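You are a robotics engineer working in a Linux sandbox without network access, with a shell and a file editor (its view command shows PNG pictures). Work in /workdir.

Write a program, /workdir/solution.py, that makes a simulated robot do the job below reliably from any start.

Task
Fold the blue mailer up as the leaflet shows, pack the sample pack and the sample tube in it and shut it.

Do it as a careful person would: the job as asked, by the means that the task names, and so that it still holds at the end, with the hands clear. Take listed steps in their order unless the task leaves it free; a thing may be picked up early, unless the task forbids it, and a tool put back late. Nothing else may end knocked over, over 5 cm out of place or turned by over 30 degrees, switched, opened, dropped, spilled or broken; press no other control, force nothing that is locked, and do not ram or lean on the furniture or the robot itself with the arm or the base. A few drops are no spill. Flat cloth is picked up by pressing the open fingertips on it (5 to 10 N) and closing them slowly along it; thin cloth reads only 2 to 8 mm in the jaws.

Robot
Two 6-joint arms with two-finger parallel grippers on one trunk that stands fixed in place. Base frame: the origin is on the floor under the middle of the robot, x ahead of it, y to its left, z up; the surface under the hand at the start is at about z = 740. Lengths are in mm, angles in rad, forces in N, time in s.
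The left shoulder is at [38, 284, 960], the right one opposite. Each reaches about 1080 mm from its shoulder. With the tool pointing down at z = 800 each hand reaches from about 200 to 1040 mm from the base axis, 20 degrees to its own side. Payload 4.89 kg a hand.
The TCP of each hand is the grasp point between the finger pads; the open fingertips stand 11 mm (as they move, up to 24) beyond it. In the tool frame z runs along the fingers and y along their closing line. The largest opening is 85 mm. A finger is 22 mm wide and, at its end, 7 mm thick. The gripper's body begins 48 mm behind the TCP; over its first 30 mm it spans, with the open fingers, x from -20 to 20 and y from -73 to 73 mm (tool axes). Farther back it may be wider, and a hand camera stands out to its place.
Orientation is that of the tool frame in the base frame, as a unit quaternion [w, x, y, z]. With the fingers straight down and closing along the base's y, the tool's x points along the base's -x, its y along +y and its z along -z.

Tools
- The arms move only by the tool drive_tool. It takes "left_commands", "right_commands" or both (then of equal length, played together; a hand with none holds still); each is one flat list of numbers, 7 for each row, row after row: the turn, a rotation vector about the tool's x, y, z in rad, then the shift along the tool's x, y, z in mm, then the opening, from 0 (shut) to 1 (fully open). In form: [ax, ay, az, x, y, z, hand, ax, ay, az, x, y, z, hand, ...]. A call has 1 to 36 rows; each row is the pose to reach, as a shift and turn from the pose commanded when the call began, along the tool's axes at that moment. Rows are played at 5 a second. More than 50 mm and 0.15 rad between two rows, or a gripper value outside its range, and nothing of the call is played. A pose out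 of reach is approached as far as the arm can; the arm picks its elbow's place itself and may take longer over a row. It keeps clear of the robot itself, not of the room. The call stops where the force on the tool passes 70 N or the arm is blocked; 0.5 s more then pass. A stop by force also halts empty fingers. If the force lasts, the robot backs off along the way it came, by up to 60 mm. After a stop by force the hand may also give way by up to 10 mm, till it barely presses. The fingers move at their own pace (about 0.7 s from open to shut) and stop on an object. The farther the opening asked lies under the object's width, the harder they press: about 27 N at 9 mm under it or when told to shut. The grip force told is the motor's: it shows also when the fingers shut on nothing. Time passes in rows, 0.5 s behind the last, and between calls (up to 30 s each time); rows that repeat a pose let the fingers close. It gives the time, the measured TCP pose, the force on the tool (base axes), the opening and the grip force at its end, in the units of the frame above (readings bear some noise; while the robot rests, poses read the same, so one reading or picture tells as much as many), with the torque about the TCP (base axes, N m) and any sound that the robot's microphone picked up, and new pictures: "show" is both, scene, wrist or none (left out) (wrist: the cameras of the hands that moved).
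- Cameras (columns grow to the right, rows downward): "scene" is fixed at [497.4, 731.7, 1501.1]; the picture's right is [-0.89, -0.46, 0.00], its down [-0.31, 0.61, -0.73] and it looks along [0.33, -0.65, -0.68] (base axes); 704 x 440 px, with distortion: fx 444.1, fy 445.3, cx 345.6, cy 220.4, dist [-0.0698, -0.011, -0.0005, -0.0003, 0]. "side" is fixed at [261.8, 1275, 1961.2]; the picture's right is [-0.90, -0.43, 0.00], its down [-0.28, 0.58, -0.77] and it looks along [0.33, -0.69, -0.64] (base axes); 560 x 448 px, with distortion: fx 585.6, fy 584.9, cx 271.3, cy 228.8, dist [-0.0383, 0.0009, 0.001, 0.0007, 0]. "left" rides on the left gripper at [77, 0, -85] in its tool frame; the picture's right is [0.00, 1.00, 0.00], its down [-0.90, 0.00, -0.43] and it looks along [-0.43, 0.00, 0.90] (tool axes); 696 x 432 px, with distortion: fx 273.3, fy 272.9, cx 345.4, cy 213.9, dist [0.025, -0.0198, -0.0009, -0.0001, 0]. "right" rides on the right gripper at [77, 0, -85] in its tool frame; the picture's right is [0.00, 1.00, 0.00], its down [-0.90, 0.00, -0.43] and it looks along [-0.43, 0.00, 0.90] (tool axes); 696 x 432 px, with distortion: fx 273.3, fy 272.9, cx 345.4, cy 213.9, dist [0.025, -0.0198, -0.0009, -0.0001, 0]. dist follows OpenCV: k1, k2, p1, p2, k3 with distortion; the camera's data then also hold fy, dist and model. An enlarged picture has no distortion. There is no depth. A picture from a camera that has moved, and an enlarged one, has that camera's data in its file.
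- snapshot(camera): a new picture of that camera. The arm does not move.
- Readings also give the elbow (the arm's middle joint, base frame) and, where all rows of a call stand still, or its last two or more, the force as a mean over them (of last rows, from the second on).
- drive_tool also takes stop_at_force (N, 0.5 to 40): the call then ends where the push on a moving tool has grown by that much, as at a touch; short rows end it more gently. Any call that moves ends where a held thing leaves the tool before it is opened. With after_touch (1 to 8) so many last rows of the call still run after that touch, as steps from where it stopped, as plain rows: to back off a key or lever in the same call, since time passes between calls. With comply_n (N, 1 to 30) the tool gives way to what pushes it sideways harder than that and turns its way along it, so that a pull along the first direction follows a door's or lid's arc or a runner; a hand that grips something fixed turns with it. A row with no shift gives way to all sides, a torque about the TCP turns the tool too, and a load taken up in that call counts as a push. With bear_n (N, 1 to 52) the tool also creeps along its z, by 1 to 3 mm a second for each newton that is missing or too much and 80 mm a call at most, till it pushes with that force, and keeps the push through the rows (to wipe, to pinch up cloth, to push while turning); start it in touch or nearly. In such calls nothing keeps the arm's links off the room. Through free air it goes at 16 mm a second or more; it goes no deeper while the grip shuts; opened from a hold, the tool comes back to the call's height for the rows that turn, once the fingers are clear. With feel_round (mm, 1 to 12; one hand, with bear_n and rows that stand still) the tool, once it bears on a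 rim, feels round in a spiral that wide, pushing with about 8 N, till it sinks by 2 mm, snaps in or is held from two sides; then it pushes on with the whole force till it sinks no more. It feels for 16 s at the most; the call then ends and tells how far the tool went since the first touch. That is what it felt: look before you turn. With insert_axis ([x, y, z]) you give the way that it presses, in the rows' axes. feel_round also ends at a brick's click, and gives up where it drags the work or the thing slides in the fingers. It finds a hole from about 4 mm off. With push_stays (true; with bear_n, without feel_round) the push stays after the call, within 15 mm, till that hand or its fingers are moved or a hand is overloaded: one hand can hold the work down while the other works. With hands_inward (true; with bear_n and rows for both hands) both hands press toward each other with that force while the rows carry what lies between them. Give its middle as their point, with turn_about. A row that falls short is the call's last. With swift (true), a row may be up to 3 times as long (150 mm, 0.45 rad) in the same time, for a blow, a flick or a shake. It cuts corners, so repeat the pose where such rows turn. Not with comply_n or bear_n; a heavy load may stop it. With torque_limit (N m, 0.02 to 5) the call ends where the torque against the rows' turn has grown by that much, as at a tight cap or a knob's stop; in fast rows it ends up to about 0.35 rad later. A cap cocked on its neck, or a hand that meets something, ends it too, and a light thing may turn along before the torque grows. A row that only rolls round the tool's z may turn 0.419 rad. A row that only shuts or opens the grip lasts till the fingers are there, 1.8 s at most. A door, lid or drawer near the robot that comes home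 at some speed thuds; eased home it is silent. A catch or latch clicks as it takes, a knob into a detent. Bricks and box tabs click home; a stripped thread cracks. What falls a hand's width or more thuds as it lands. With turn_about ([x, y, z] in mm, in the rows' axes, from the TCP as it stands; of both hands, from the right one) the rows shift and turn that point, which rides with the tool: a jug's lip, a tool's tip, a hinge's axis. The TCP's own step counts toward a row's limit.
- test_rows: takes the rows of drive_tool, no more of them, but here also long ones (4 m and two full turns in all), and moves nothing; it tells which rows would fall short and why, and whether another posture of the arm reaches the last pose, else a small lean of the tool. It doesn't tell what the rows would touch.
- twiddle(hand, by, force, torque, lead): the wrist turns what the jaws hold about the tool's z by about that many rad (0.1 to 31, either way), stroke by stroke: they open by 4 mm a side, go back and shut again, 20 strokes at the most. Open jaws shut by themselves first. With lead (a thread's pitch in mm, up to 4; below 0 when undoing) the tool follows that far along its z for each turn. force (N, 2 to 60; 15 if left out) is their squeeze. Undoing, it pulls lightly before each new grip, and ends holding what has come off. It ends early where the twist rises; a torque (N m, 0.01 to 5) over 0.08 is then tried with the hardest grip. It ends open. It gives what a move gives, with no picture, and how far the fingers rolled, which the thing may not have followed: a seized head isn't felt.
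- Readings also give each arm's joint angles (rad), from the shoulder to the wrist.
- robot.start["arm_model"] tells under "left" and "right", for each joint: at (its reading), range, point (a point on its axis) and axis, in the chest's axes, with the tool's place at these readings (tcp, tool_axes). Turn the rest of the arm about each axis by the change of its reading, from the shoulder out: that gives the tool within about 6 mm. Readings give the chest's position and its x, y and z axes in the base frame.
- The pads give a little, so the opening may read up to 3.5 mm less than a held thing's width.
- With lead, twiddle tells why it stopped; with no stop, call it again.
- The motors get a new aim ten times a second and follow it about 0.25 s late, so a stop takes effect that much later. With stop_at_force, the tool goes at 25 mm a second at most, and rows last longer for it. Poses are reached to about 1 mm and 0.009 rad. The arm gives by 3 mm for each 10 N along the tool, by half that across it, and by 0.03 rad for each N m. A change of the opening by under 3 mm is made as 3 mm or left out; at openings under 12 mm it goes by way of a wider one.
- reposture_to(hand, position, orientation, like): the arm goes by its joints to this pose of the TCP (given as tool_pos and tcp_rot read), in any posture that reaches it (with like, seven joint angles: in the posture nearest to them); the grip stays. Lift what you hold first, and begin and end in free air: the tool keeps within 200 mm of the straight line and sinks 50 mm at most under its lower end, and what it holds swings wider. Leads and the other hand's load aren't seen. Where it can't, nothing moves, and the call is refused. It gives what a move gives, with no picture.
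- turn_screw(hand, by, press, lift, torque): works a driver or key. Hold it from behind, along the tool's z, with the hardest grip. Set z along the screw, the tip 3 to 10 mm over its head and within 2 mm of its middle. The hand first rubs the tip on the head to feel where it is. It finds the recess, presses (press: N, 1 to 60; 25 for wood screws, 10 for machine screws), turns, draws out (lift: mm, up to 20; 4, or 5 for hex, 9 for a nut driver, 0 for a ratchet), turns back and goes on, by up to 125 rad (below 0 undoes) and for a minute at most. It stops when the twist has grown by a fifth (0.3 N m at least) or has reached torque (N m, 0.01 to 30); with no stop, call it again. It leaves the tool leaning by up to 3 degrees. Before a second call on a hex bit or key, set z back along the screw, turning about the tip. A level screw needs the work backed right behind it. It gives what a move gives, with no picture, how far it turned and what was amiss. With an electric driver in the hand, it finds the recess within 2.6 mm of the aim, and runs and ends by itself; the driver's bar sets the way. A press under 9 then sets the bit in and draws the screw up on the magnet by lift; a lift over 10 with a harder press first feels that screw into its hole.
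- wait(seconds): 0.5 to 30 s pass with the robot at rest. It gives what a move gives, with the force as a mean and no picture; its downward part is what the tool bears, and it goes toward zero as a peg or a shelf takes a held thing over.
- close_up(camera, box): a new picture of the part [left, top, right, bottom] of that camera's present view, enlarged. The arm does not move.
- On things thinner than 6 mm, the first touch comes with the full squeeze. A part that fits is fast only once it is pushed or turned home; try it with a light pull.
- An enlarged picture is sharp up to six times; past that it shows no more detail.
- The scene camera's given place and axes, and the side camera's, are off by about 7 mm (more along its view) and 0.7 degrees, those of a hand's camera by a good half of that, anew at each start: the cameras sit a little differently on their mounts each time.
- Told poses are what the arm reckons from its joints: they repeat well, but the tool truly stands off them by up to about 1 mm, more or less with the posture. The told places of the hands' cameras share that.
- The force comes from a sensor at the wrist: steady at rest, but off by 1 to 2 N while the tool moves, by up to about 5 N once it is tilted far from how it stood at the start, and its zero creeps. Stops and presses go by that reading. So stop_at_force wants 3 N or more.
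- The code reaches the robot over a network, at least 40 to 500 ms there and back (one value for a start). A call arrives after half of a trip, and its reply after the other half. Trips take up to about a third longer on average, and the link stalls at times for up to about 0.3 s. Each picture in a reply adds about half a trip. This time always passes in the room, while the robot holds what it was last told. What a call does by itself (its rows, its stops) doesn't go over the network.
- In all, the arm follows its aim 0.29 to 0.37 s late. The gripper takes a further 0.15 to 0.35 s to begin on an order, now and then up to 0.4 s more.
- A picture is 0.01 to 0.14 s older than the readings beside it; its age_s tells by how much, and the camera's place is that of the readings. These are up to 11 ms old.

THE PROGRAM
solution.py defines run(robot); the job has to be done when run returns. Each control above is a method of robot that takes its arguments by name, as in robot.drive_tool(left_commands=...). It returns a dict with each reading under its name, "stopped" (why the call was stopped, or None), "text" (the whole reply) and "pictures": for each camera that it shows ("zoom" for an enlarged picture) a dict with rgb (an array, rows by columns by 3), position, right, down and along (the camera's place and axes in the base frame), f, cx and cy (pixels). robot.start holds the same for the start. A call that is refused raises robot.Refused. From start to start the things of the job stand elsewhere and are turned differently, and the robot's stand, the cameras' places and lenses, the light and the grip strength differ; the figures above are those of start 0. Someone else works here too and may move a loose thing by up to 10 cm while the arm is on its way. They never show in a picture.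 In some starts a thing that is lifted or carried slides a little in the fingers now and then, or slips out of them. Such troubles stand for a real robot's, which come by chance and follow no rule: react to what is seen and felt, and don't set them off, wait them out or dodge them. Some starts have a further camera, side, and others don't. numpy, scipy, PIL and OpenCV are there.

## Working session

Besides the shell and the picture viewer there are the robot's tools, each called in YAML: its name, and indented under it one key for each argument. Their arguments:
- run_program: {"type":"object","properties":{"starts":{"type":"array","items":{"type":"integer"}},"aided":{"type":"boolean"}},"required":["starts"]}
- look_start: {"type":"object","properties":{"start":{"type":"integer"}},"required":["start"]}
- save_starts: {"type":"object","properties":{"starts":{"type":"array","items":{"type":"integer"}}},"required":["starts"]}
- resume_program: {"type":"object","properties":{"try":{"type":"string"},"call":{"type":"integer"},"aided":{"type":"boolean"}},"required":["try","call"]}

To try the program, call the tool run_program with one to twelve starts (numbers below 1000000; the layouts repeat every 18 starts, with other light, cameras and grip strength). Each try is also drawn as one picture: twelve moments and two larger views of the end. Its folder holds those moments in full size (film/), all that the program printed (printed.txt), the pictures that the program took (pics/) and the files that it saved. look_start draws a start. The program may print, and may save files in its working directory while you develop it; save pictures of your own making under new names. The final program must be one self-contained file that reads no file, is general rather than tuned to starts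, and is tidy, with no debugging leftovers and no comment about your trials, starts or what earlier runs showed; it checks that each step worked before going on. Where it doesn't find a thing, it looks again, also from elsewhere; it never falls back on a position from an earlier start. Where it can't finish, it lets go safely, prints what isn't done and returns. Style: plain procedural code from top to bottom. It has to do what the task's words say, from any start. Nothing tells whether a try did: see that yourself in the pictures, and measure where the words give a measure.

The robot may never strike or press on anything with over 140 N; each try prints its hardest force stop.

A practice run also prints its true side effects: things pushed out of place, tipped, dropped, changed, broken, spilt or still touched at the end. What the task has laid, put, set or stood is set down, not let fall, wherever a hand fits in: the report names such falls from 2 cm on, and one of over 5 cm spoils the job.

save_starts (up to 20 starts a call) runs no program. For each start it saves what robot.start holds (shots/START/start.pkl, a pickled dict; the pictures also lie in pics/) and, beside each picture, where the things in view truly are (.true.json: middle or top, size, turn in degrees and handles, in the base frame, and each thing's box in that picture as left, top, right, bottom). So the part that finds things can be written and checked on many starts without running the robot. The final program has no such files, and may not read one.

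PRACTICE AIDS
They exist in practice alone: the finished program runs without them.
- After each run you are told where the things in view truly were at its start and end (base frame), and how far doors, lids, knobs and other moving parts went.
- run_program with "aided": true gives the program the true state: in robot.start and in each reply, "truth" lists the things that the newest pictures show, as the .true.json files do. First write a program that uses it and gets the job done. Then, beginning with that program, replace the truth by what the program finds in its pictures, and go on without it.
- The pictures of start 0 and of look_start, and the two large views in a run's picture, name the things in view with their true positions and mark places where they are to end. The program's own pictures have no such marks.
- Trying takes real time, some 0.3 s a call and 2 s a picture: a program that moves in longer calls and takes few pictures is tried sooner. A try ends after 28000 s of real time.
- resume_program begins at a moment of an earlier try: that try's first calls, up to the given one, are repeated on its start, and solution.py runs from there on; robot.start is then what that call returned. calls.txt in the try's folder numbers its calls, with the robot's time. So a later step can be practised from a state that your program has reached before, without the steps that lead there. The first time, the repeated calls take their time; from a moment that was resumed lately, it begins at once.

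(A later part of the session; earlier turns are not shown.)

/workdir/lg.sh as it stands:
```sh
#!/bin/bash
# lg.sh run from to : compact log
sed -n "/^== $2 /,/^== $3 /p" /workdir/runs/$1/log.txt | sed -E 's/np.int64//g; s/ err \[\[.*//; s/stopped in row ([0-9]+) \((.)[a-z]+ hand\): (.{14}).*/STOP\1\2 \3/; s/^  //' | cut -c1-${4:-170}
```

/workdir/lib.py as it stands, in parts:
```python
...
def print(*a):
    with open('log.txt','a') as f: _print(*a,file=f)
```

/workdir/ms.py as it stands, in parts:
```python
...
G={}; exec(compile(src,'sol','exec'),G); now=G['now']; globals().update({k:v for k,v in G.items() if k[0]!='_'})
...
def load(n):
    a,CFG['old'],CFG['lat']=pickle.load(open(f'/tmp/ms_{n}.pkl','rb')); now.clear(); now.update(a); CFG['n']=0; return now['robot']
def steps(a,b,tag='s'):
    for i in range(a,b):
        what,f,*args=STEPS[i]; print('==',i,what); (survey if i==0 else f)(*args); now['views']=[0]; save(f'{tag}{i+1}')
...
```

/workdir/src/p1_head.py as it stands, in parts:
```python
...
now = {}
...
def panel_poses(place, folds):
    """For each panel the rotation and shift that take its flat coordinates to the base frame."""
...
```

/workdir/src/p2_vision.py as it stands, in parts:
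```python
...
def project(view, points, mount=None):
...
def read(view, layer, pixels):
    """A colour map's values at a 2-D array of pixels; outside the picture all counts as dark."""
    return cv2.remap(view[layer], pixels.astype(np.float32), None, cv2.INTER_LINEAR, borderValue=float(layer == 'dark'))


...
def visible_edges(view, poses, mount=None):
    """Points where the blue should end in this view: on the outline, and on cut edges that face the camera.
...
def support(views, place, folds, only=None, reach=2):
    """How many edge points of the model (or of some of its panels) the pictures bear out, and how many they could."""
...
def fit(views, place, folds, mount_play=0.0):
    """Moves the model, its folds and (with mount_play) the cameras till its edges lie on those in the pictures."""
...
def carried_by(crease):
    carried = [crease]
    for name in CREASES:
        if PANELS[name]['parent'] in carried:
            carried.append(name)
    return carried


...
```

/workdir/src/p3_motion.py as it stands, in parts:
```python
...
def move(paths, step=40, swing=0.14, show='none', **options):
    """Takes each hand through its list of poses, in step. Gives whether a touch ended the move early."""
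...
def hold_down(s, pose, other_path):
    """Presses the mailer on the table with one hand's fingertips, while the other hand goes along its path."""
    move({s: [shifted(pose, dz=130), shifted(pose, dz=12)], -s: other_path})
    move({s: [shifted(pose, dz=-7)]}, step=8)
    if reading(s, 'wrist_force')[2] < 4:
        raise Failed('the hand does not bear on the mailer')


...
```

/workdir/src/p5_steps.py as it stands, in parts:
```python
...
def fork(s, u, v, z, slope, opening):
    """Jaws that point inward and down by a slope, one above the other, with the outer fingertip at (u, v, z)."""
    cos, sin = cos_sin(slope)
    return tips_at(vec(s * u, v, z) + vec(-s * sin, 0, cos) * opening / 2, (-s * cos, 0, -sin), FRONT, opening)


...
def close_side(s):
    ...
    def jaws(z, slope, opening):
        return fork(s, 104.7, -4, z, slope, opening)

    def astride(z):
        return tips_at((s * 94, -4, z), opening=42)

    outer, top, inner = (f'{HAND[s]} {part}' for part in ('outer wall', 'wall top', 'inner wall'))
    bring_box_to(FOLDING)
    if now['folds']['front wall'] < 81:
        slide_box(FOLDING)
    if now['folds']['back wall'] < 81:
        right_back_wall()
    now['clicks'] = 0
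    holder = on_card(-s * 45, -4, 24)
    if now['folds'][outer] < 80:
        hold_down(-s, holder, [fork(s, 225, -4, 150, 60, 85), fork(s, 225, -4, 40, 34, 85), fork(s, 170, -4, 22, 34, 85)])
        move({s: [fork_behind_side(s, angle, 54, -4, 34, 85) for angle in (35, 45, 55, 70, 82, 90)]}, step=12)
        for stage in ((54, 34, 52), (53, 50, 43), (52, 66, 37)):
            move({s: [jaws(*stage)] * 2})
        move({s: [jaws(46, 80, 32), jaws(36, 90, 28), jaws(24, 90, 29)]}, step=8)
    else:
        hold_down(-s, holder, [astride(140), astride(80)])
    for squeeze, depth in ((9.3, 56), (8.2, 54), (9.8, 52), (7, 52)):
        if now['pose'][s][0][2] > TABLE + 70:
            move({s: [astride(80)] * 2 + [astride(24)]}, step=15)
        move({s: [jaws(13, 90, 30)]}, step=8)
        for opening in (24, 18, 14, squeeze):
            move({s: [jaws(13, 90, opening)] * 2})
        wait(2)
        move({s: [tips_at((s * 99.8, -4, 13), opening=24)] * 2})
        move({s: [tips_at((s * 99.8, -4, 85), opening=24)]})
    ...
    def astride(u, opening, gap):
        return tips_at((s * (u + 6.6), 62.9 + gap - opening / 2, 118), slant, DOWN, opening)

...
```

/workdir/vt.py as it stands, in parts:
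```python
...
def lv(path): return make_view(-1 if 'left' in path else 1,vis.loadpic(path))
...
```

```bash
cd /workdir && python - <<'E'
import re
p='src/p5_steps.py'; t=open(p).read()
old=t[t.index("    if now['folds'][outer] < 80:\n        hold_down(-s, holder, [fork(s, 225"):t.index("    for squeeze, depth in")]
new='''    if now['folds'][outer] < 80:
        hold_down(-s, holder, [fork(s, 240, -4, 150, 60, 46), fork(s, 215, -4, 48, 34, 46)])
        move({s: [fork(s, 150, -4, 46, 34, 46), jaws(54, 34, 46)]}, step=10)
        move({s: [jaws(53, 50, 42), jaws(52, 66, 37)]}, step=8, swing=0.07)
        move({s: [jaws(46, 80, 32), jaws(36, 90, 28), jaws(24, 90, 29)]}, step=6, swing=0.07)
    else:
        hold_down(-s, holder, [astride(140), astride(80)])
'''
t=t.replace(old,new); open(p,'w').write(t)
E
cat > m3.py <<'E'
from ms import *
import sys
for du in (0,3,-3):
    r=load('s11'); CFG['verbose']=du==0
    m0=G['measure']
    def m(v,e):
        m0(v,e); now['place']=now['place']+(0,du,0); return True
    G['measure']=m
    try: steps(11,12,'x')
    except Failed as e: print('FAILED',e)
    G['measure']=m0
E
python m3.py 2>&1 | cut -c1-250
```

```text
== 11 close the left side
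211.7   1 slide_box:857: [651, 0] -90  | 
212.6   2 slide_box:858: [651, 0] -90  | Rapad-fw:9 Rbpad-fw:9
213.9   3 slide_box:861: [712, 0] -90 fw=88 bw=76 | Rapad-fw:10 Rbpad-fw:9
215.1   4 set_opening:518: [712, 0] -90 fw=83 | Rapad-fw:0.2
216.2   5 slide_box:863: [712, 0] -90  | 
218.5   6 look:576: [712, 0] -90  | 
218.5 look: [712, 0] -90  | 
221.2   7 hold_down:527: [712, 0] -90 fw=81 | 
222.3   8 hold_down:528: [712, 0] -90  | Rapad-base:12 Rbpad-base:12
225.6   9 right_back_wall:1030: [712, 0] -90 bw=81 | Lbback-tf:0.4 Rapad-base:10 Rbpad-base:10 lbe-low:0.5 rbe-row:0.5
228.5   10 look:576: [712, 0] -90  | 
228.5 look: [712, 0] -90  | 
231.4   11 hold_down:527: [712, 0] -90  | 
232.5   12 hold_down:528: [712, 0] -90 bw=79 | Rapad-base:12 Rbpad-base:12
235.4   13 close_side:1052: [712, 0] -90 lfe=91 lbe=91 low=89 | Lapad-low:4 Lbpad-liw:1.5 Rapad-base:10 Rbpad-base:10 lbe-low:0.2 lbe-lwt:0.6 lfe-low:0.2 lfe-lwt:0.7
237.5   14 close_side:1053: [712, 0] -90 fw=83 bw=82 lfe=99 lbe=100 low=91 lwt=81 liw=4 | Lapad-low:3 Lbpad-liw:4 Rapad-base:12 Rbpad-base:10 lbe-liw:1.3 lbe-lwt:3 lfe-low:1.0 lfe-lwt:5
240.0   15 close_side:1054: [712, 0] -90 fw=87 bw=87 lfe=90 lbe=90 lwt=104 liw=48 row=43 | Lapad-low:8 Lbpad-liw:8 Rapad-base:13 Rbpad-base:14 lbe-liw:6 lbe-low:2 lbe-lwt:6 lfe-liw:10 lfe-low:3 lfe-lwt:7 WARN{'arm-arm77': 13.0}
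240.9   16 close_side:1060: [712, 0] -90 liw=53 | Lapad-low:5 Lbpad-liw:4 Rapad-base:14 Rbpad-base:13 lbe-low:0.4 lbe-lwt:3 lfe-low:0.2 lfe-lwt:4 WARN{'arm-arm77': 7.68}
241.8   17 close_side:1062: [712, 0] -90 fw=85 bw=85 low=89 lwt=94 liw=68 | Lapad-low:11 Lbpad-liw:11 Rapad-base:10 Rbpad-base:10 base-ltab0:6 base-ltab1:6 lbe-liw:1.1 lbe-low:0.8 lbe-lwt:0.7 lfe-liw:1.1 lfe-low:0.7 lfe-lwt:0.7 WARN{'arm-arm77': 10.6
242.7   18 close_side:1062: [712, 0] -90 fw=84 bw=84 lwt=79 liw=89 | Lapad-low:18 Lbpad-liw:17 Rapad-base:10 Rbpad-base:10 base-ltab0:10 base-ltab1:10 lbe-liw:1.1 lbe-low:0.7 lfe-liw:1.0 lfe-low:0.6 WARN{'arm-arm77': 13.55}
243.6   19 close_side:1062: [712, 0] -90 lwt=70 liw=101 | Lapad-low:15 Lbpad-liw:18 Rapad-base:10 Rbpad-base:10 base-ltab0:12 base-ltab1:12 lbe-liw:1.2 lbe-low:0.8 lfe-liw:1.0 lfe-low:0.7 WARN{'arm-arm77': 15.48}
244.5   20 close_side:1062: [712, 0] -90 lwt=65 liw=113 | Lapad-low:16 Lbpad-liw:19 Rapad-base:10 Rbpad-base:10 base-ltab0:15 base-ltab1:15 lbe-liw:3 lbe-low:2 lfe-liw:3 lfe-low:1.5 WARN{'arm-arm77': 17.72}
246.5   21 close_side:1063: [712, 0] -90  | Lapad-low:5 Lbpad-liw:8 Rapad-base:10 Rbpad-base:10 base-ltab0:9 base-ltab1:9 lbe-liw:3 lbe-low:2 lfe-liw:3 lfe-low:1.4 WARN{'arm-arm77': 17.72}
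247.4   22 close_side:1064: [712, 0] -90  | Rapad-base:10 Rbpad-base:10 base-ltab0:9 base-ltab1:9 lbe-liw:3 lbe-low:1.2 lfe-liw:3 lfe-low:1.1 WARN{'arm-arm77': 17.38}
248.3   23 close_side:1065: [712, 0] -90  | Rapad-base:10 Rbpad-base:10 base-ltab0:8 base-ltab1:8 lbe-liw:3 lbe-low:1.1 lfe-liw:3 lfe-low:1.1
249.4   24 close_side:1066: [712, 0] -90  | Rapad-base:10 Rbpad-base:10 base-ltab0:7 base-ltab1:7 lbe-liw:3 lbe-low:1.1 lfe-liw:3 lfe-low:1.0
250.7   25 close_side:1067: [712, 0] -90  | Lapad-lwt:40 Rapad-base:10 Rbpad-base:10 base-ltab0:23 base-ltab1:23 lbe-liw:3 lbe-low:1.4 lfe-liw:3 lfe-low:1.3
251.4   26 close_side:1068: [712, 0] -90  | Lapad-lwt:2 Rapad-base:10 Rbpad-base:10 base-ltab0:10 base-ltab1:10 lbe-liw:3 lbe-low:1.3 lbe-lwt:0.2 lfe-liw:2 lfe-low:1.2
253.1   27 close_side:1059: [712, 0] -90  | Rapad-base:10 Rbpad-base:10 base-ltab0:7 base-ltab1:7 lbe-liw:2 lbe-low:0.9 lbe-lwt:0.2 lfe-liw:2 lfe-low:0.9 WARN{'arm-arm77': 15.6}
254.0   28 close_side:1060: [712, 0] -90  | Lalink-lwt:4 Lapad-low:0.4 Rapad-base:10 Rbpad-base:10 base-ltab0:9 base-ltab1:9 lbe-liw:2 lbe-low:1.0 lbe-lwt:0.4 lfe-liw:2 lfe-low:1.0 WARN{'arm-arm77': 7.68}
254.9   29 close_side:1062: [712, 0] -90  | Lapad-low:6 Rapad-base:10 Rbpad-base:10 base-ltab0:7 base-ltab1:7 lbe-liw:2 lbe-low:0.8 lbe-lwt:0.6 lfe-liw:2 lfe-low:0.8 lfe-lwt:0.3 WARN{'arm-arm77': 10.64}
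255.8   30 close_side:1062: [712, 0] -90  | Lapad-low:6 Rapad-base:10 Rbpad-base:10 base-ltab0:7 base-ltab1:7 lbe-liw:2 lbe-low:0.8 lbe-lwt:0.5 lfe-liw:2 lfe-low:0.8 lfe-lwt:0.5 WARN{'arm-arm77': 13.55}
256.7   31 close_side:1062: [712, 0] -90  | Lapad-low:5 Rapad-base:10 Rbpad-base:10 base-ltab0:7 base-ltab1:7 lbe-liw:2 lbe-low:0.8 lbe-lwt:0.5 lfe-liw:2 lfe-low:0.8 lfe-lwt:0.4 WARN{'arm-arm77': 15.48}
257.6   32 close_side:1062: [712, 0] -90 lwt=77 liw=103 | Lapad-low:24 Lbpad-liw:14 Rapad-base:11 Rbpad-base:10 base-ltab0:12 base-ltab1:12 base-1o-ltab0:5 base-1o-ltab1:5 lbe-liw:4 lbe-low:0.9 lbe-lwt:2 lfe-liw:3 lfe-low:0.9 lfe-lwt:2 WARN{'arm-arm7
259.6   33 close_side:1063: [712, 0] -90  | Lapad-low:3 Lbpad-liw:5 Rapad-base:10 Rbpad-base:10 base-1o-ltab0:0.9 base-1o-ltab1:0.9 lbe-liw:0.8 lbe-lwt:1.2 lfe-liw:0.9 lfe-lwt:1.2 WARN{'arm-arm77': 18.24}
260.5   34 close_side:1064: [712, 0] -90 lwt=79 liw=99 | Lbpad-liw:1.2 Rapad-base:10 Rbpad-base:10 base-ltab0:0.6 base-ltab1:0.6 lbe-liw:1.1 lbe-low:0.2 lbe-lwt:0.9 lfe-liw:1.0 lfe-low:0.2 lfe-lwt:0.7 WARN{'arm-arm77': 17.38}
261.4   35 close_side:1065: [712, 0] -90  | Rapad-base:10 Rbpad-base:10 base-ltab0:0.6 base-ltab1:0.6 lbe-liw:1.1 lbe-low:0.2 lbe-lwt:0.9 lfe-liw:1.0 lfe-low:0.2 lfe-lwt:0.7
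262.5   36 close_side:1066: [712, 0] -90 lwt=90 liw=90 | Rapad-base:10 Rbpad-base:10 base-ltab0:0.6 base-ltab1:0.6 lbe-liw:1.1 lbe-low:0.2 lbe-lwt:2 lfe-liw:1.0 lfe-low:0.2 lfe-lwt:2
263.8   37 close_side:1067: [712, 0] -90  | Lapad-lwt:21 Lbpad-lwt:18 Rapad-base:10 Rbpad-base:10 lbe-lwt:1.4 lfe-lwt:1.2
264.5   38 close_side:1068: [712, 0] -90  | Rapad-base:10 Rbpad-base:10 lbe-lwt:0.4 lfe-lwt:0.4
267.4   39 look:576: [712, 0] -90  | lbe-lwt:0.5 lfe-lwt:0.5 WARN{'arm-arm77': 12.0}
267.4 look: [712, 0] -90  | 
== 11 close the left side
218.5 look: [712, 0] -90  | Rapad-fw:10 Rbpad-fw:9
228.5 look: [712, 0] -90 bw=80 | Lbback-tf:0.4 Rapad-base:12 Rbpad-base:12 lbe-low:0.5
267.6 look: [713, 1] -90 fw=84 bw=84 lfe=89 lbe=89 low=89 lwt=73 liw=98 row=42 | Lapad-low:13 Lapad-lwt:9 Lbpad-liw:20 Lbpad-lwt:40 Rapad-base:15 Rbpad-base:41 base-ltab0:93 base-ltab1:93 base-1o-ltab0:3 base-1o-ltab1:3 lbe-liw:22 lbe-low:8 lbe-lwt:6
== 11 close the left side
218.5 look: [712, 0] -90  | Rapad-fw:10 Rbpad-fw:9
228.5 look: [712, 0] -90 bw=80 | Lbback-tf:0.4 Rapad-base:12 Rbpad-base:12 lbe-low:0.6
294.2 look: [712, 0] -90 fw=84 bw=84 lfe=90 lbe=90 low=90 lwt=90 liw=90 | Lapad-low:24 Lapad-lwt:52 Lbpad-liw:19 Rapad-base:14 Rbpad-base:14 base-ltab0:27 base-ltab1:27 base-1o-ltab0:0.9 base-1o-ltab1:0.9 lbe-liw:22 lbe-low:7 lbe-lwt:6 lfe-liw:20 lfe
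```

```bash
cd /workdir && ./lg.sh 029_start15 7 8 260; ls runs/029_start15/pics | tr '\n' ' '; cat vt3.py | head -40; ls states | tr '\n' ' '
```

```text
== 7 fold the left ears in after call 43 real 351s
44 135.1 hold_down:527  | l[0,1,0]w0.0 r[-1,0,1]w36.3
45 137.3 hold_down:528  | l[0,1,0]w0.0 r[0,-1,15]w36.8
46 142.4 fold_ears:973 lfe=161 fw=79 | l[0,0,1]w0.0 r[-1,-1,15]w36.8
47 147.1 fold_ears:974  | l[1,0,1]w0.0 r[0,-1,15]w36.8
48 149.9 fold_ears:975 lfe=93 | l[0,1,0]w0.0 r[0,1,15]w36.8
49 155.3 fold_ears:973 lbe=158 bw=78 | l[-2,1,0]w0.0 r[-1,0,15]w36.8
50 159.9 fold_ears:974  | l[-1,1,0]w0.0 r[-1,0,15]w36.8
51 162.6 fold_ears:975 lbe=91 lfe=74 | l[-1,2,1]w0.0 r[0,1,14]w36.8
52 165.6 look:576  | l[-1,3,-1]w85.1 r[-3,3,2]w85.1
MEASURE True [654.6, 0.7, -92.2] ([656.0, 0.0], -92.0) ((447), (473)) fw=77(78) bw=77 lid=0(1) tf=1(0) lfe=-3(74) lbe=89(91) llw=-1(0) rfe=-5(-8) rbe=-13 rlw=-2(0)
TROUBLE the left front ear stays at -3 degrees
53 168.2 look:576  | l[-1,3,0]w85.1 r[-2,2,1]w85.1
MEASURE True [654.8, 0.7, -92.2] ([656.0, 0.0], -92.0) ((433), (453)) fw=77(78) bw=77 lid=0(1) tf=1(0) lfe=-3(74) lbe=90(91) llw=-1(0) rfe=-5(-8) rbe=-13 rlw=-1(0)
54 171.2 hold_down:527  | l[-2,2,0]w0.0 r[-1,0,1]w36.8
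55 173.4 hold_down:528  | l[-2,1,0]w0.0 r[1,-3,18]w36.8
56 178.6 fold_ears:973 lfe=162 fw=77 | l[0,-1,0]w0.0 r[2,-1,15]w36.3
57 183.2 fold_ears:974  | l[0,-1,0]w0.0 r[2,-1,15]w36.3
58 185.9 fold_ears:975 lfe=96 lbe=73 | l[0,1,0]w0.0 r[2,0,15]w36.3
59 189.5 look:576  | l[-1,2,-1]w85.1 r[-3,2,2]w85.1
MEASURE True [654.8, 0.6, -92.2] ([656.0, 0.0], -92.0) ((407), (437)) fw=78(77) bw=77 lid=1(1) tf=0(0) lfe=95(96) lbe=76(73) llw=-1(0) rfe=-5(-8) rbe=-13 rlw=-1(0)
== 8 fold the right ears in after call 59 real 517s
000_left.json 000_left.png 000_right.json 000_right.png 000_scene.json 000_scene.png 000_side.json 000_side.png 001_left.json 001_left.png 001_right.json 001_right.png 002_left.json 002_left.png 002_right.json 002_right.png 004_left.json 004_left.png 004_right.json 004_right.png 007_right.json 007_right.png 008_right.json 008_right.png 019_left.json 019_left.png 019_right.json 019_right.png 021_left.json 021_left.png 021_right.json 021_right.png 027_left.json 027_left.png 027_right.json 027_right.png 038_left.json 038_left.png 038_right.json 038_right.png 051_left.json 051_left.png 051_right.json 051_right.png 059_left.json 059_left.png 059_right.json 059_right.png 060_left.json 060_left.png 060_right.json 060_right.png 072_left.json 072_left.png 072_right.json 072_right.png 074_left.json 074_left.png 074_right.json 074_right.png 081_left.json 081_left.png 081_right.json 081_right.png 093_left.json 093_left.png 093_right.json 093_right.png 100_left.json 100_left.png 100_right.json 100_right.png 117_left.json 117_left.png 117_right.json 117_right.png 133_left.json 133_left.png 133_right.json 133_right.png 140_left.json 140_left.png 140_right.json 140_right.png 144_left.json 144_left.png 144_right.json 144_right.png 205_left.json 205_left.png 205_right.json 205_right.png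 207_left.json 207_left.png 207_right.json 207_right.png 213_left.json 213_left.png 213_right.json 213_right.png 218_left.json 218_left.png 218_right.json 218_right.png 281_left.json 281_left.png 281_right.json 281_right.png 282_left.json 282_left.png 282_right.json 282_right.png from vt import *
import re,ast
np.set_printoptions(precision=1,suppress=True,linewidth=200)
for s in (16,0,12,15,22,27):
    run=f'runs/026_start{s}'; V,p,p0,t=calib(run); L=open(run+'/log.txt').read().split('\n'); T=ast.literal_eval(L[0])
    e=find_edge(V[4:]); print(s,'edge',round(e,1))
    def err(r,tr): return None if r is None else np.r_[r[:2]-tr[0][:2],(r[2]-tr[1]+90)%180-90]
    for name,h in ((TUBE,'right'),(PACK,'left')):
        o=[]
        t0=time.time()
        for v in V: o.append(err(find_item([v],name,(820,0),620),T[name]))
        o.append(round(time.time()-t0,1))
        print('  ',name,o)
        P=sorted(glob.glob(f'{run}/pics/*_{h}.png'))[-3:]; rows=[l for l in L if re.search(r' (220|100) \(|150 \(',l)]; rows=rows[:4] if name==TUBE else rows[4:]
        o=[]
        for q,l in zip(P,(rows[0],rows[2],rows[3])):
            tr=ast.literal_eval(l[l.index('('):l.index(')')+1]); now['dbg']=[]
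            o.append((err(find_item([lv(q)],name,tr[0],200,tr[0][2]-749),tr),[d[2] for d in now['dbg'] if d[0]>40]))
        print('        ',o)
027_start0_0.npy 027_start0_0.pkl 027_start12_0.npy 027_start12_0.pkl 027_start15_0.npy 027_start15_0.pkl 027_start16_0.npy 027_start16_0.pkl 027_start4_0.npy 027_start4_0.pkl 027_start9_0.npy 027_start9_0.pkl 028_start0_0.npy 028_start0_0.pkl 028_start0_1.npy 028_start0_1.pkl 028_start0_2.npy 028_start0_2.pkl 028_start0_3.npy 028_start0_3.pkl 028_start0_4.npy 028_start0_4.pkl 028_start12_0.npy 028_start12_0.pkl 028_start12_1.npy 028_start12_1.pkl 028_start12_2.npy 028_start12_2.pkl 028_start12_3.npy 028_start12_3.pkl 028_start12_4.npy 028_start12_4.pkl 028_start15_0.npy 028_start15_0.pkl 028_start15_1.npy 028_start15_1.pkl 028_start15_2.npy 028_start15_2.pkl 028_start15_3.npy 028_start15_3.pkl 028_start15_4.npy 028_start15_4.pkl 028_start16_0.npy 028_start16_0.pkl 028_start16_1.npy 028_start16_1.pkl 028_start16_2.npy 028_start16_2.pkl 028_start16_3.npy 028_start16_3.pkl 028_start16_4.npy 028_start16_4.pkl 028_start4_0.npy 028_start4_0.pkl 028_start4_1.npy 028_start4_1.pkl 028_start9_0.npy 028_start9_0.pkl 028_start9_1.npy 028_start9_1.pkl 028_start9_2.npy 028_start9_2.pkl 028_start9_3.npy 028_start9_3.pkl 028_start9_4.npy 028_start9_4.pkl 029_start15_0.npy 029_start15_0.pkl 029_start15_1.npy 029_start15_1.pkl 029_start15_10.npy 029_start15_10.pkl 029_start15_11.npy 029_start15_11.pkl 029_start15_2.npy 029_start15_2.pkl 029_start15_3.npy 029_start15_3.pkl 029_start15_4.npy 029_start15_4.pkl 029_start15_5.npy 029_start15_5.pkl 029_start15_6.npy 029_start15_6.pkl 029_start15_7.npy 029_start15_7.pkl 029_start15_8.npy 029_start15_8.pkl 029_start15_9.npy 029_start15_9.pkl 029_start4_0.npy 029_start4_0.pkl 029_start4_1.npy 029_start4_1.pkl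 029_start4_10.npy 029_start4_10.pkl 029_start4_11.npy 029_start4_11.pkl 029_start4_2.npy 029_start4_2.pkl 029_start4_3.npy 029_start4_3.pkl 029_start4_4.npy 029_start4_4.pkl 029_start4_5.npy 029_start4_5.pkl 029_start4_6.npy 029_start4_6.pkl 029_start4_7.npy 029_start4_7.pkl 029_start4_8.npy 029_start4_8.pkl 029_start4_9.npy 029_start4_9.pkl 
```

```bash
cd /workdir && cat vt.py | cut -c1-240; cat > vt4.py <<'E'
from vt import *
import pickle
st=pickle.load(open('states/029_start15_7.pkl','rb'))[1]; now.update(st)
V=[lv(f'runs/029_start15/pics/059_{h}.png') for h in ('left','right')]
exp={'left front ear':76,'left back ear':90}
for name in exp: now['play'].update({**dict.fromkeys(carried_by(name), 3), name: 6})
folds={**now['folds'],**exp}; place,f2,_=fit(V,now['place'],folds); print(place,{k:round(v) for k,v in f2.items() if v})
for F in (folds,f2):
  for c in exp:
    print(c,[(a,*map(int,support(V,place,{**F,c:a},carried_by(c),4))) for a in range(-9,118,6)])
im=[]
for v in V:
    I=cv2.resize(v['rgb'][:,:,::-1],None,fx=2,fy=2); n,fl,p,s=visible_edges(v,panel_poses(place,f2))
    for q in project(v,p): cv2.circle(I,tuple(int(2*x+.5) for x in q),1,(0,0,255),-1)
    im.append(I[100:760,350:1050])
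cv2.imwrite('/tmp/v.png',np.hstack(im))
E
python vt4.py
```

```text
import numpy as np, cv2, glob, vis, time, json
G={}
for f in ('p1_head','p2_vision'): exec(compile(open(f'/workdir/src/{f}.py').read(),f,'exec'),G)
globals().update(G)
def lv(path): return make_view(-1 if 'left' in path else 1,vis.loadpic(path))
def reset():
    now['mount']={s:np.zeros(6) for s in SIDES}; now['play']={n:0 for n in CREASES}; now['folds']={n:0. for n in CREASES}
def draw(view,place,folds,k=2,crop=None):
    im=cv2.resize(view['rgb'][:,:,::-1],None,fx=k,fy=k,interpolation=cv2.INTER_CUBIC); P=panel_poses(place,folds)
    n,f,p,s=visible_edges(view,P); fd,ac,ok,fr=match_edges(view,p,s,2); px=project(view,p)
    for q,o,r in zip(px,ok,fr): cv2.circle(im,tuple(((q+.5)*k*4-2).astype(int)),5,(0,255,0) if o and r else (0,0,255) if r else (0,255,255),-1,cv2.LINE_AA,2)
    if crop:
        c=((px.min(0)+px.max(0))/2*k).astype(int); x0=int(np.clip(c[0]-crop[0]//2,0,im.shape[1]-crop[0])); y0=int(np.clip(c[1]-crop[1]//2,0,im.shape[0]-crop[1])); im=im[y0:y0+crop[1],x0:x0+crop[0]]
    return im
def calib(run):
    reset(); N=[p[:-9] for p in sorted(glob.glob(f'{run}/pics/*_left.png'))][1:4]; V=[lv(f'{n}_{h}.png') for n in N for h in ('left','right')]
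    t=time.time(); p=search(V[:2],(780,30,0),now['folds'],210,180); t1=time.time()
    p,_,_=fit(V[:2],p,now['folds']); p0=p.copy()
    for _ in range(2): p,f,m=fit(V,p,now['folds'],1.); now['mount']=m
    return V,p,p0,(t1-t,time.time()-t1)
if __name__=='__main__':
    np.set_printoptions(precision=2,suppress=True,linewidth=200); ims=[]
    for s,tr in ((16,(704,94,-87)),(0,(823,76,140)),(12,(758,-5,-115)),(15,(710,154,-101)),(22,(820,30,32)),(27,(726,102,-64))):
        V,p,p0,t=calib(f'runs/026_start{s}'); print(s,p0-tr,p-tr,now['mount'][-1],now['mount'][1],support(V,p,now['folds']),np.array(t))
        if s in (16,15): ims+=[draw(V[i],p,now['folds'],crop=(690,560)) for i in (2,5)]
    vis.sheet(ims,'/tmp/w.png',2)
[655.12516548   1.21864033 -92.27939934] {'front wall': 84, 'back wall': 83, 'lid': 2, 'tuck': 1, 'left front ear': 76, 'left back ear': 87, 'left wing': -2, 'right front ear': -6, 'right back ear': -12, 'right wing': -2}
left front ear [(-9, 8, 9), (-3, 7, 8), (3, 7, 8), (9, 2, 13), (15, 2, 13), (21, 1, 13), (27, 1, 15), (33, 1, 15), (39, 3, 17), (45, 1, 17), (51, 2, 16), (57, 0, 17), (63, 0, 19), (69, 0, 21), (75, 0, 9), (81, 0, 9), (87, 1, 10), (93, 1, 10), (99, 1, 12), (105, 1, 10), (111, 1, 9), (117, 0, 8)]
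left back ear [(-9, 20, 30), (-3, 13, 30), (3, 11, 30), (9, 9, 29), (15, 8, 28), (21, 7, 27), (27, 8, 26), (33, 10, 24), (39, 10, 22), (45, 5, 23), (51, 4, 23), (57, 4, 23), (63, 4, 23), (69, 3, 22), (75, 3, 17), (81, 2, 17), (87, 0, 15), (93, 0, 15), (99, 0, 15), (105, 0, 24), (111, 0, 23), (117, 1, 23)]
left front ear [(-9, 8, 9), (-3, 8, 9), (3, 7, 8), (9, 2, 13), (15, 2, 13), (21, 1, 14), (27, 0, 15), (33, 1, 15), (39, 4, 17), (45, 1, 17), (51, 1, 16), (57, 0, 17), (63, 0, 18), (69, 0, 21), (75, 0, 9), (81, 1, 10), (87, 1, 10), (93, 1, 10), (99, 1, 10), (105, 1, 10), (111, 1, 10), (117, 0, 8)]
left back ear [(-9, 19, 29), (-3, 12, 30), (3, 11, 30), (9, 9, 29), (15, 8, 28), (21, 9, 27), (27, 8, 26), (33, 10, 24), (39, 10, 22), (45, 5, 23), (51, 5, 23), (57, 4, 23), (63, 4, 23), (69, 3, 23), (75, 3, 17), (81, 2, 17), (87, 1, 15), (93, 0, 15), (99, 0, 15), (105, 0, 24), (111, 0, 23), (117, 1, 23)]
```

View /tmp/v.png

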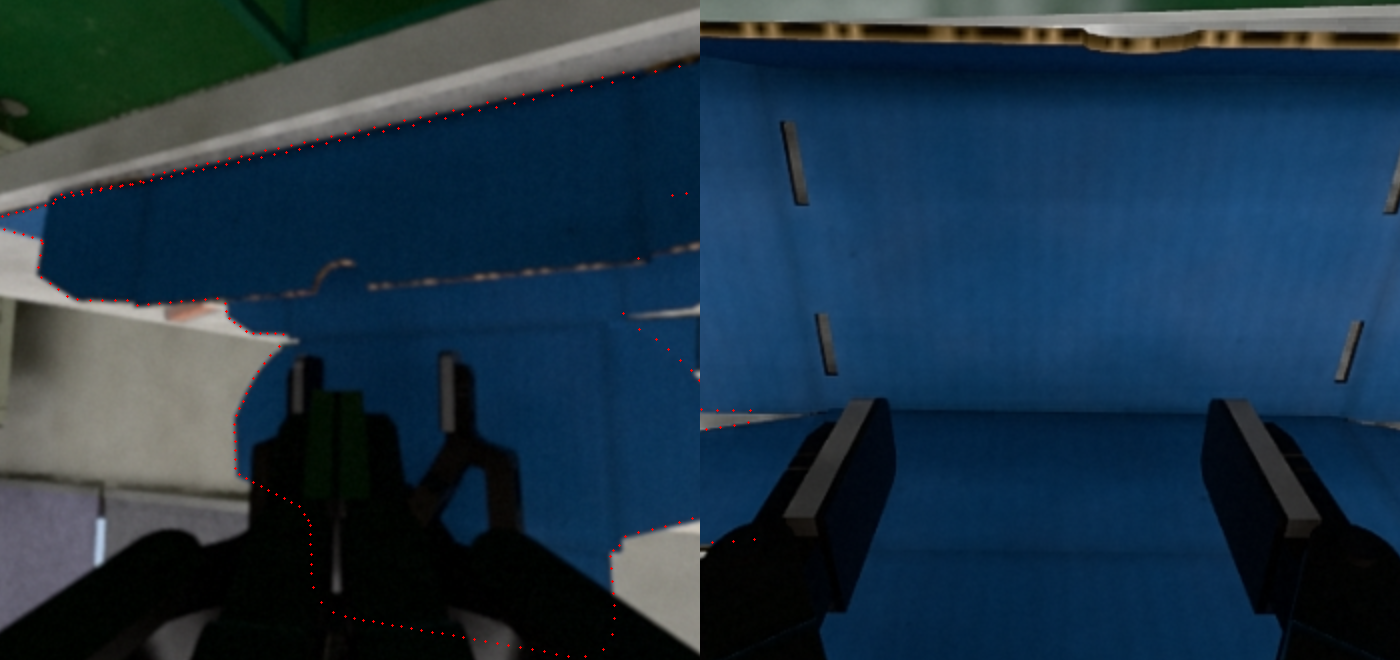

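```bash
cd /workdir && grep -n "" runs/029_start15/calls.txt | sed -n '43,62p' | cut -c1-120
```

```text
43:43 131.6 s drive_tool
44:44 135.1 s drive_tool
45:45 137.3 s drive_tool
46:46 142.4 s drive_tool
47:47 147.1 s wait
48:48 149.9 s drive_tool
49:49 155.3 s drive_tool
50:50 159.9 s wait
51:51 162.6 s drive_tool
52:52 165.6 s drive_tool
53:53 168.2 s drive_tool
54:54 171.2 s drive_tool
55:55 173.4 s drive_tool
56:56 178.6 s drive_tool
57:57 183.2 s wait
58:58 185.9 s drive_tool
59:59 189.5 s drive_tool
60:60 194.2 s drive_tool
61:61 196.5 s drive_tool
62:62 201.6 s drive_tool
```

```bash
cd /workdir && python - <<'E'
import json,glob
for f in sorted(glob.glob('runs/029_start15/pics/*_left.json')):
    j=json.load(open(f)); print(f[-13:-10],[round(x) for x in j['position']],end='; ')
print(j.keys())
E
grep -E "look:|STOP|stopped" runs/029_start15/log.txt | cut -c1-22 | tr '\n' ' ' | cut -c1-900
```

```text
000 [559, 425, 1142]; 001 [523, 200, 1165]; 002 [596, 385, 1070]; 004 [796, 434, 1080]; 019 [537, 372, 1050]; 021 [681, 423, 863]; 027 [489, 230, 1049]; 038 [485, 227, 1050]; 051 [485, 228, 1049]; 059 [408, 92, 845]; 060 [483, 228, 1050]; 072 [485, 228, 1050]; 074 [484, 228, 1050]; 081 [486, 229, 1049]; 093 [486, 228, 1050]; 100 [430, 229, 1050]; 117 [430, 229, 1051]; 133 [430, 228, 1051]; 140 [490, 230, 1050]; 144 [489, 230, 1050]; 205 [488, 231, 1049]; 207 [482, 260, 1049]; 213 [489, 230, 1049]; 218 [490, 229, 1049]; 281 [490, 229, 1050]; 282 [491, 229, 1050]; dict_keys(['position', 'right', 'down', 'along', 'f', 'cx', 'cy', 'fy', 'dist', 'model', 'age_s'])
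  12 27.2 set_down:680   15 33.5 look:576  |    20 52.0 look:576  |    28 74.8 look:576  |    36 107.5 look:576  |   42 128.7 look:576  |   43 131.6 look:576  |   52 165.6 look:576  |   53 168.2 look:576  |   59 189.5 look:576  |   68 226.3 look:576  |   74 240.1 look:576  |   88 274.4 look:576  |   102 309.9 look:576 l   108 323.5 look:576     112 335.6 look:576     122 353.9 close_side   157 405.6 close_side   169 422.9 look:576 l   170 427.8 look:576 r   176 439.4 look:576     180 452.5 look:576     196 484.1 close_side   201 491.4 close_side   204 495.9 close_side   210 510.5 close_side   239 557.5 look:576     240 560.4 look:576   
```

```bash
cd /workdir && sed -i 's/059_/072_/' vt4.py && python vt4.py
```

```text
[654.64112428   0.71811263 -92.21385912] {'front wall': 77, 'back wall': 77, 'lid': 0, 'tuck': 1, 'left front ear': 74, 'left back ear': 89, 'left wing': -1, 'right front ear': -5, 'right back ear': -13, 'right wing': -1}
left front ear [(-9, 13, 43), (-3, 24, 39), (3, 8, 16), (9, 4, 12), (15, 3, 11), (21, 3, 11), (27, 4, 16), (33, 4, 15), (39, 4, 15), (45, 5, 15), (51, 7, 15), (57, 6, 14), (63, 8, 14), (69, 10, 13), (75, 11, 12), (81, 7, 13), (87, 5, 17), (93, 4, 17), (99, 4, 18), (105, 5, 19), (111, 3, 19), (117, 3, 19)]
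left back ear [(-9, 4, 34), (-3, 3, 30), (3, 4, 30), (9, 3, 28), (15, 2, 26), (21, 2, 27), (27, 3, 26), (33, 3, 25), (39, 3, 25), (45, 5, 24), (51, 8, 24), (57, 4, 9), (63, 4, 9), (69, 5, 9), (75, 6, 9), (81, 22, 32), (87, 27, 35), (93, 31, 37), (99, 23, 38), (105, 21, 38), (111, 14, 38), (117, 13, 36)]
left front ear [(-9, 6, 24), (-3, 0, 0), (3, 10, 19), (9, 5, 14), (15, 4, 13), (21, 5, 18), (27, 6, 18), (33, 5, 17), (39, 5, 17), (45, 4, 15), (51, 4, 15), (57, 6, 15), (63, 7, 14), (69, 10, 13), (75, 12, 13), (81, 10, 19), (87, 7, 18), (93, 8, 20), (99, 6, 20), (105, 6, 19), (111, 6, 20), (117, 5, 19)]
left back ear [(-9, 3, 34), (-3, 4, 30), (3, 3, 30), (9, 2, 29), (15, 3, 29), (21, 3, 28), (27, 2, 27), (33, 2, 26), (39, 3, 26), (45, 3, 25), (51, 5, 25), (57, 6, 24), (63, 4, 9), (69, 5, 9), (75, 5, 9), (81, 20, 38), (87, 35, 38), (93, 35, 38), (99, 24, 38), (105, 21, 38), (111, 14, 38), (117, 13, 38)]
```

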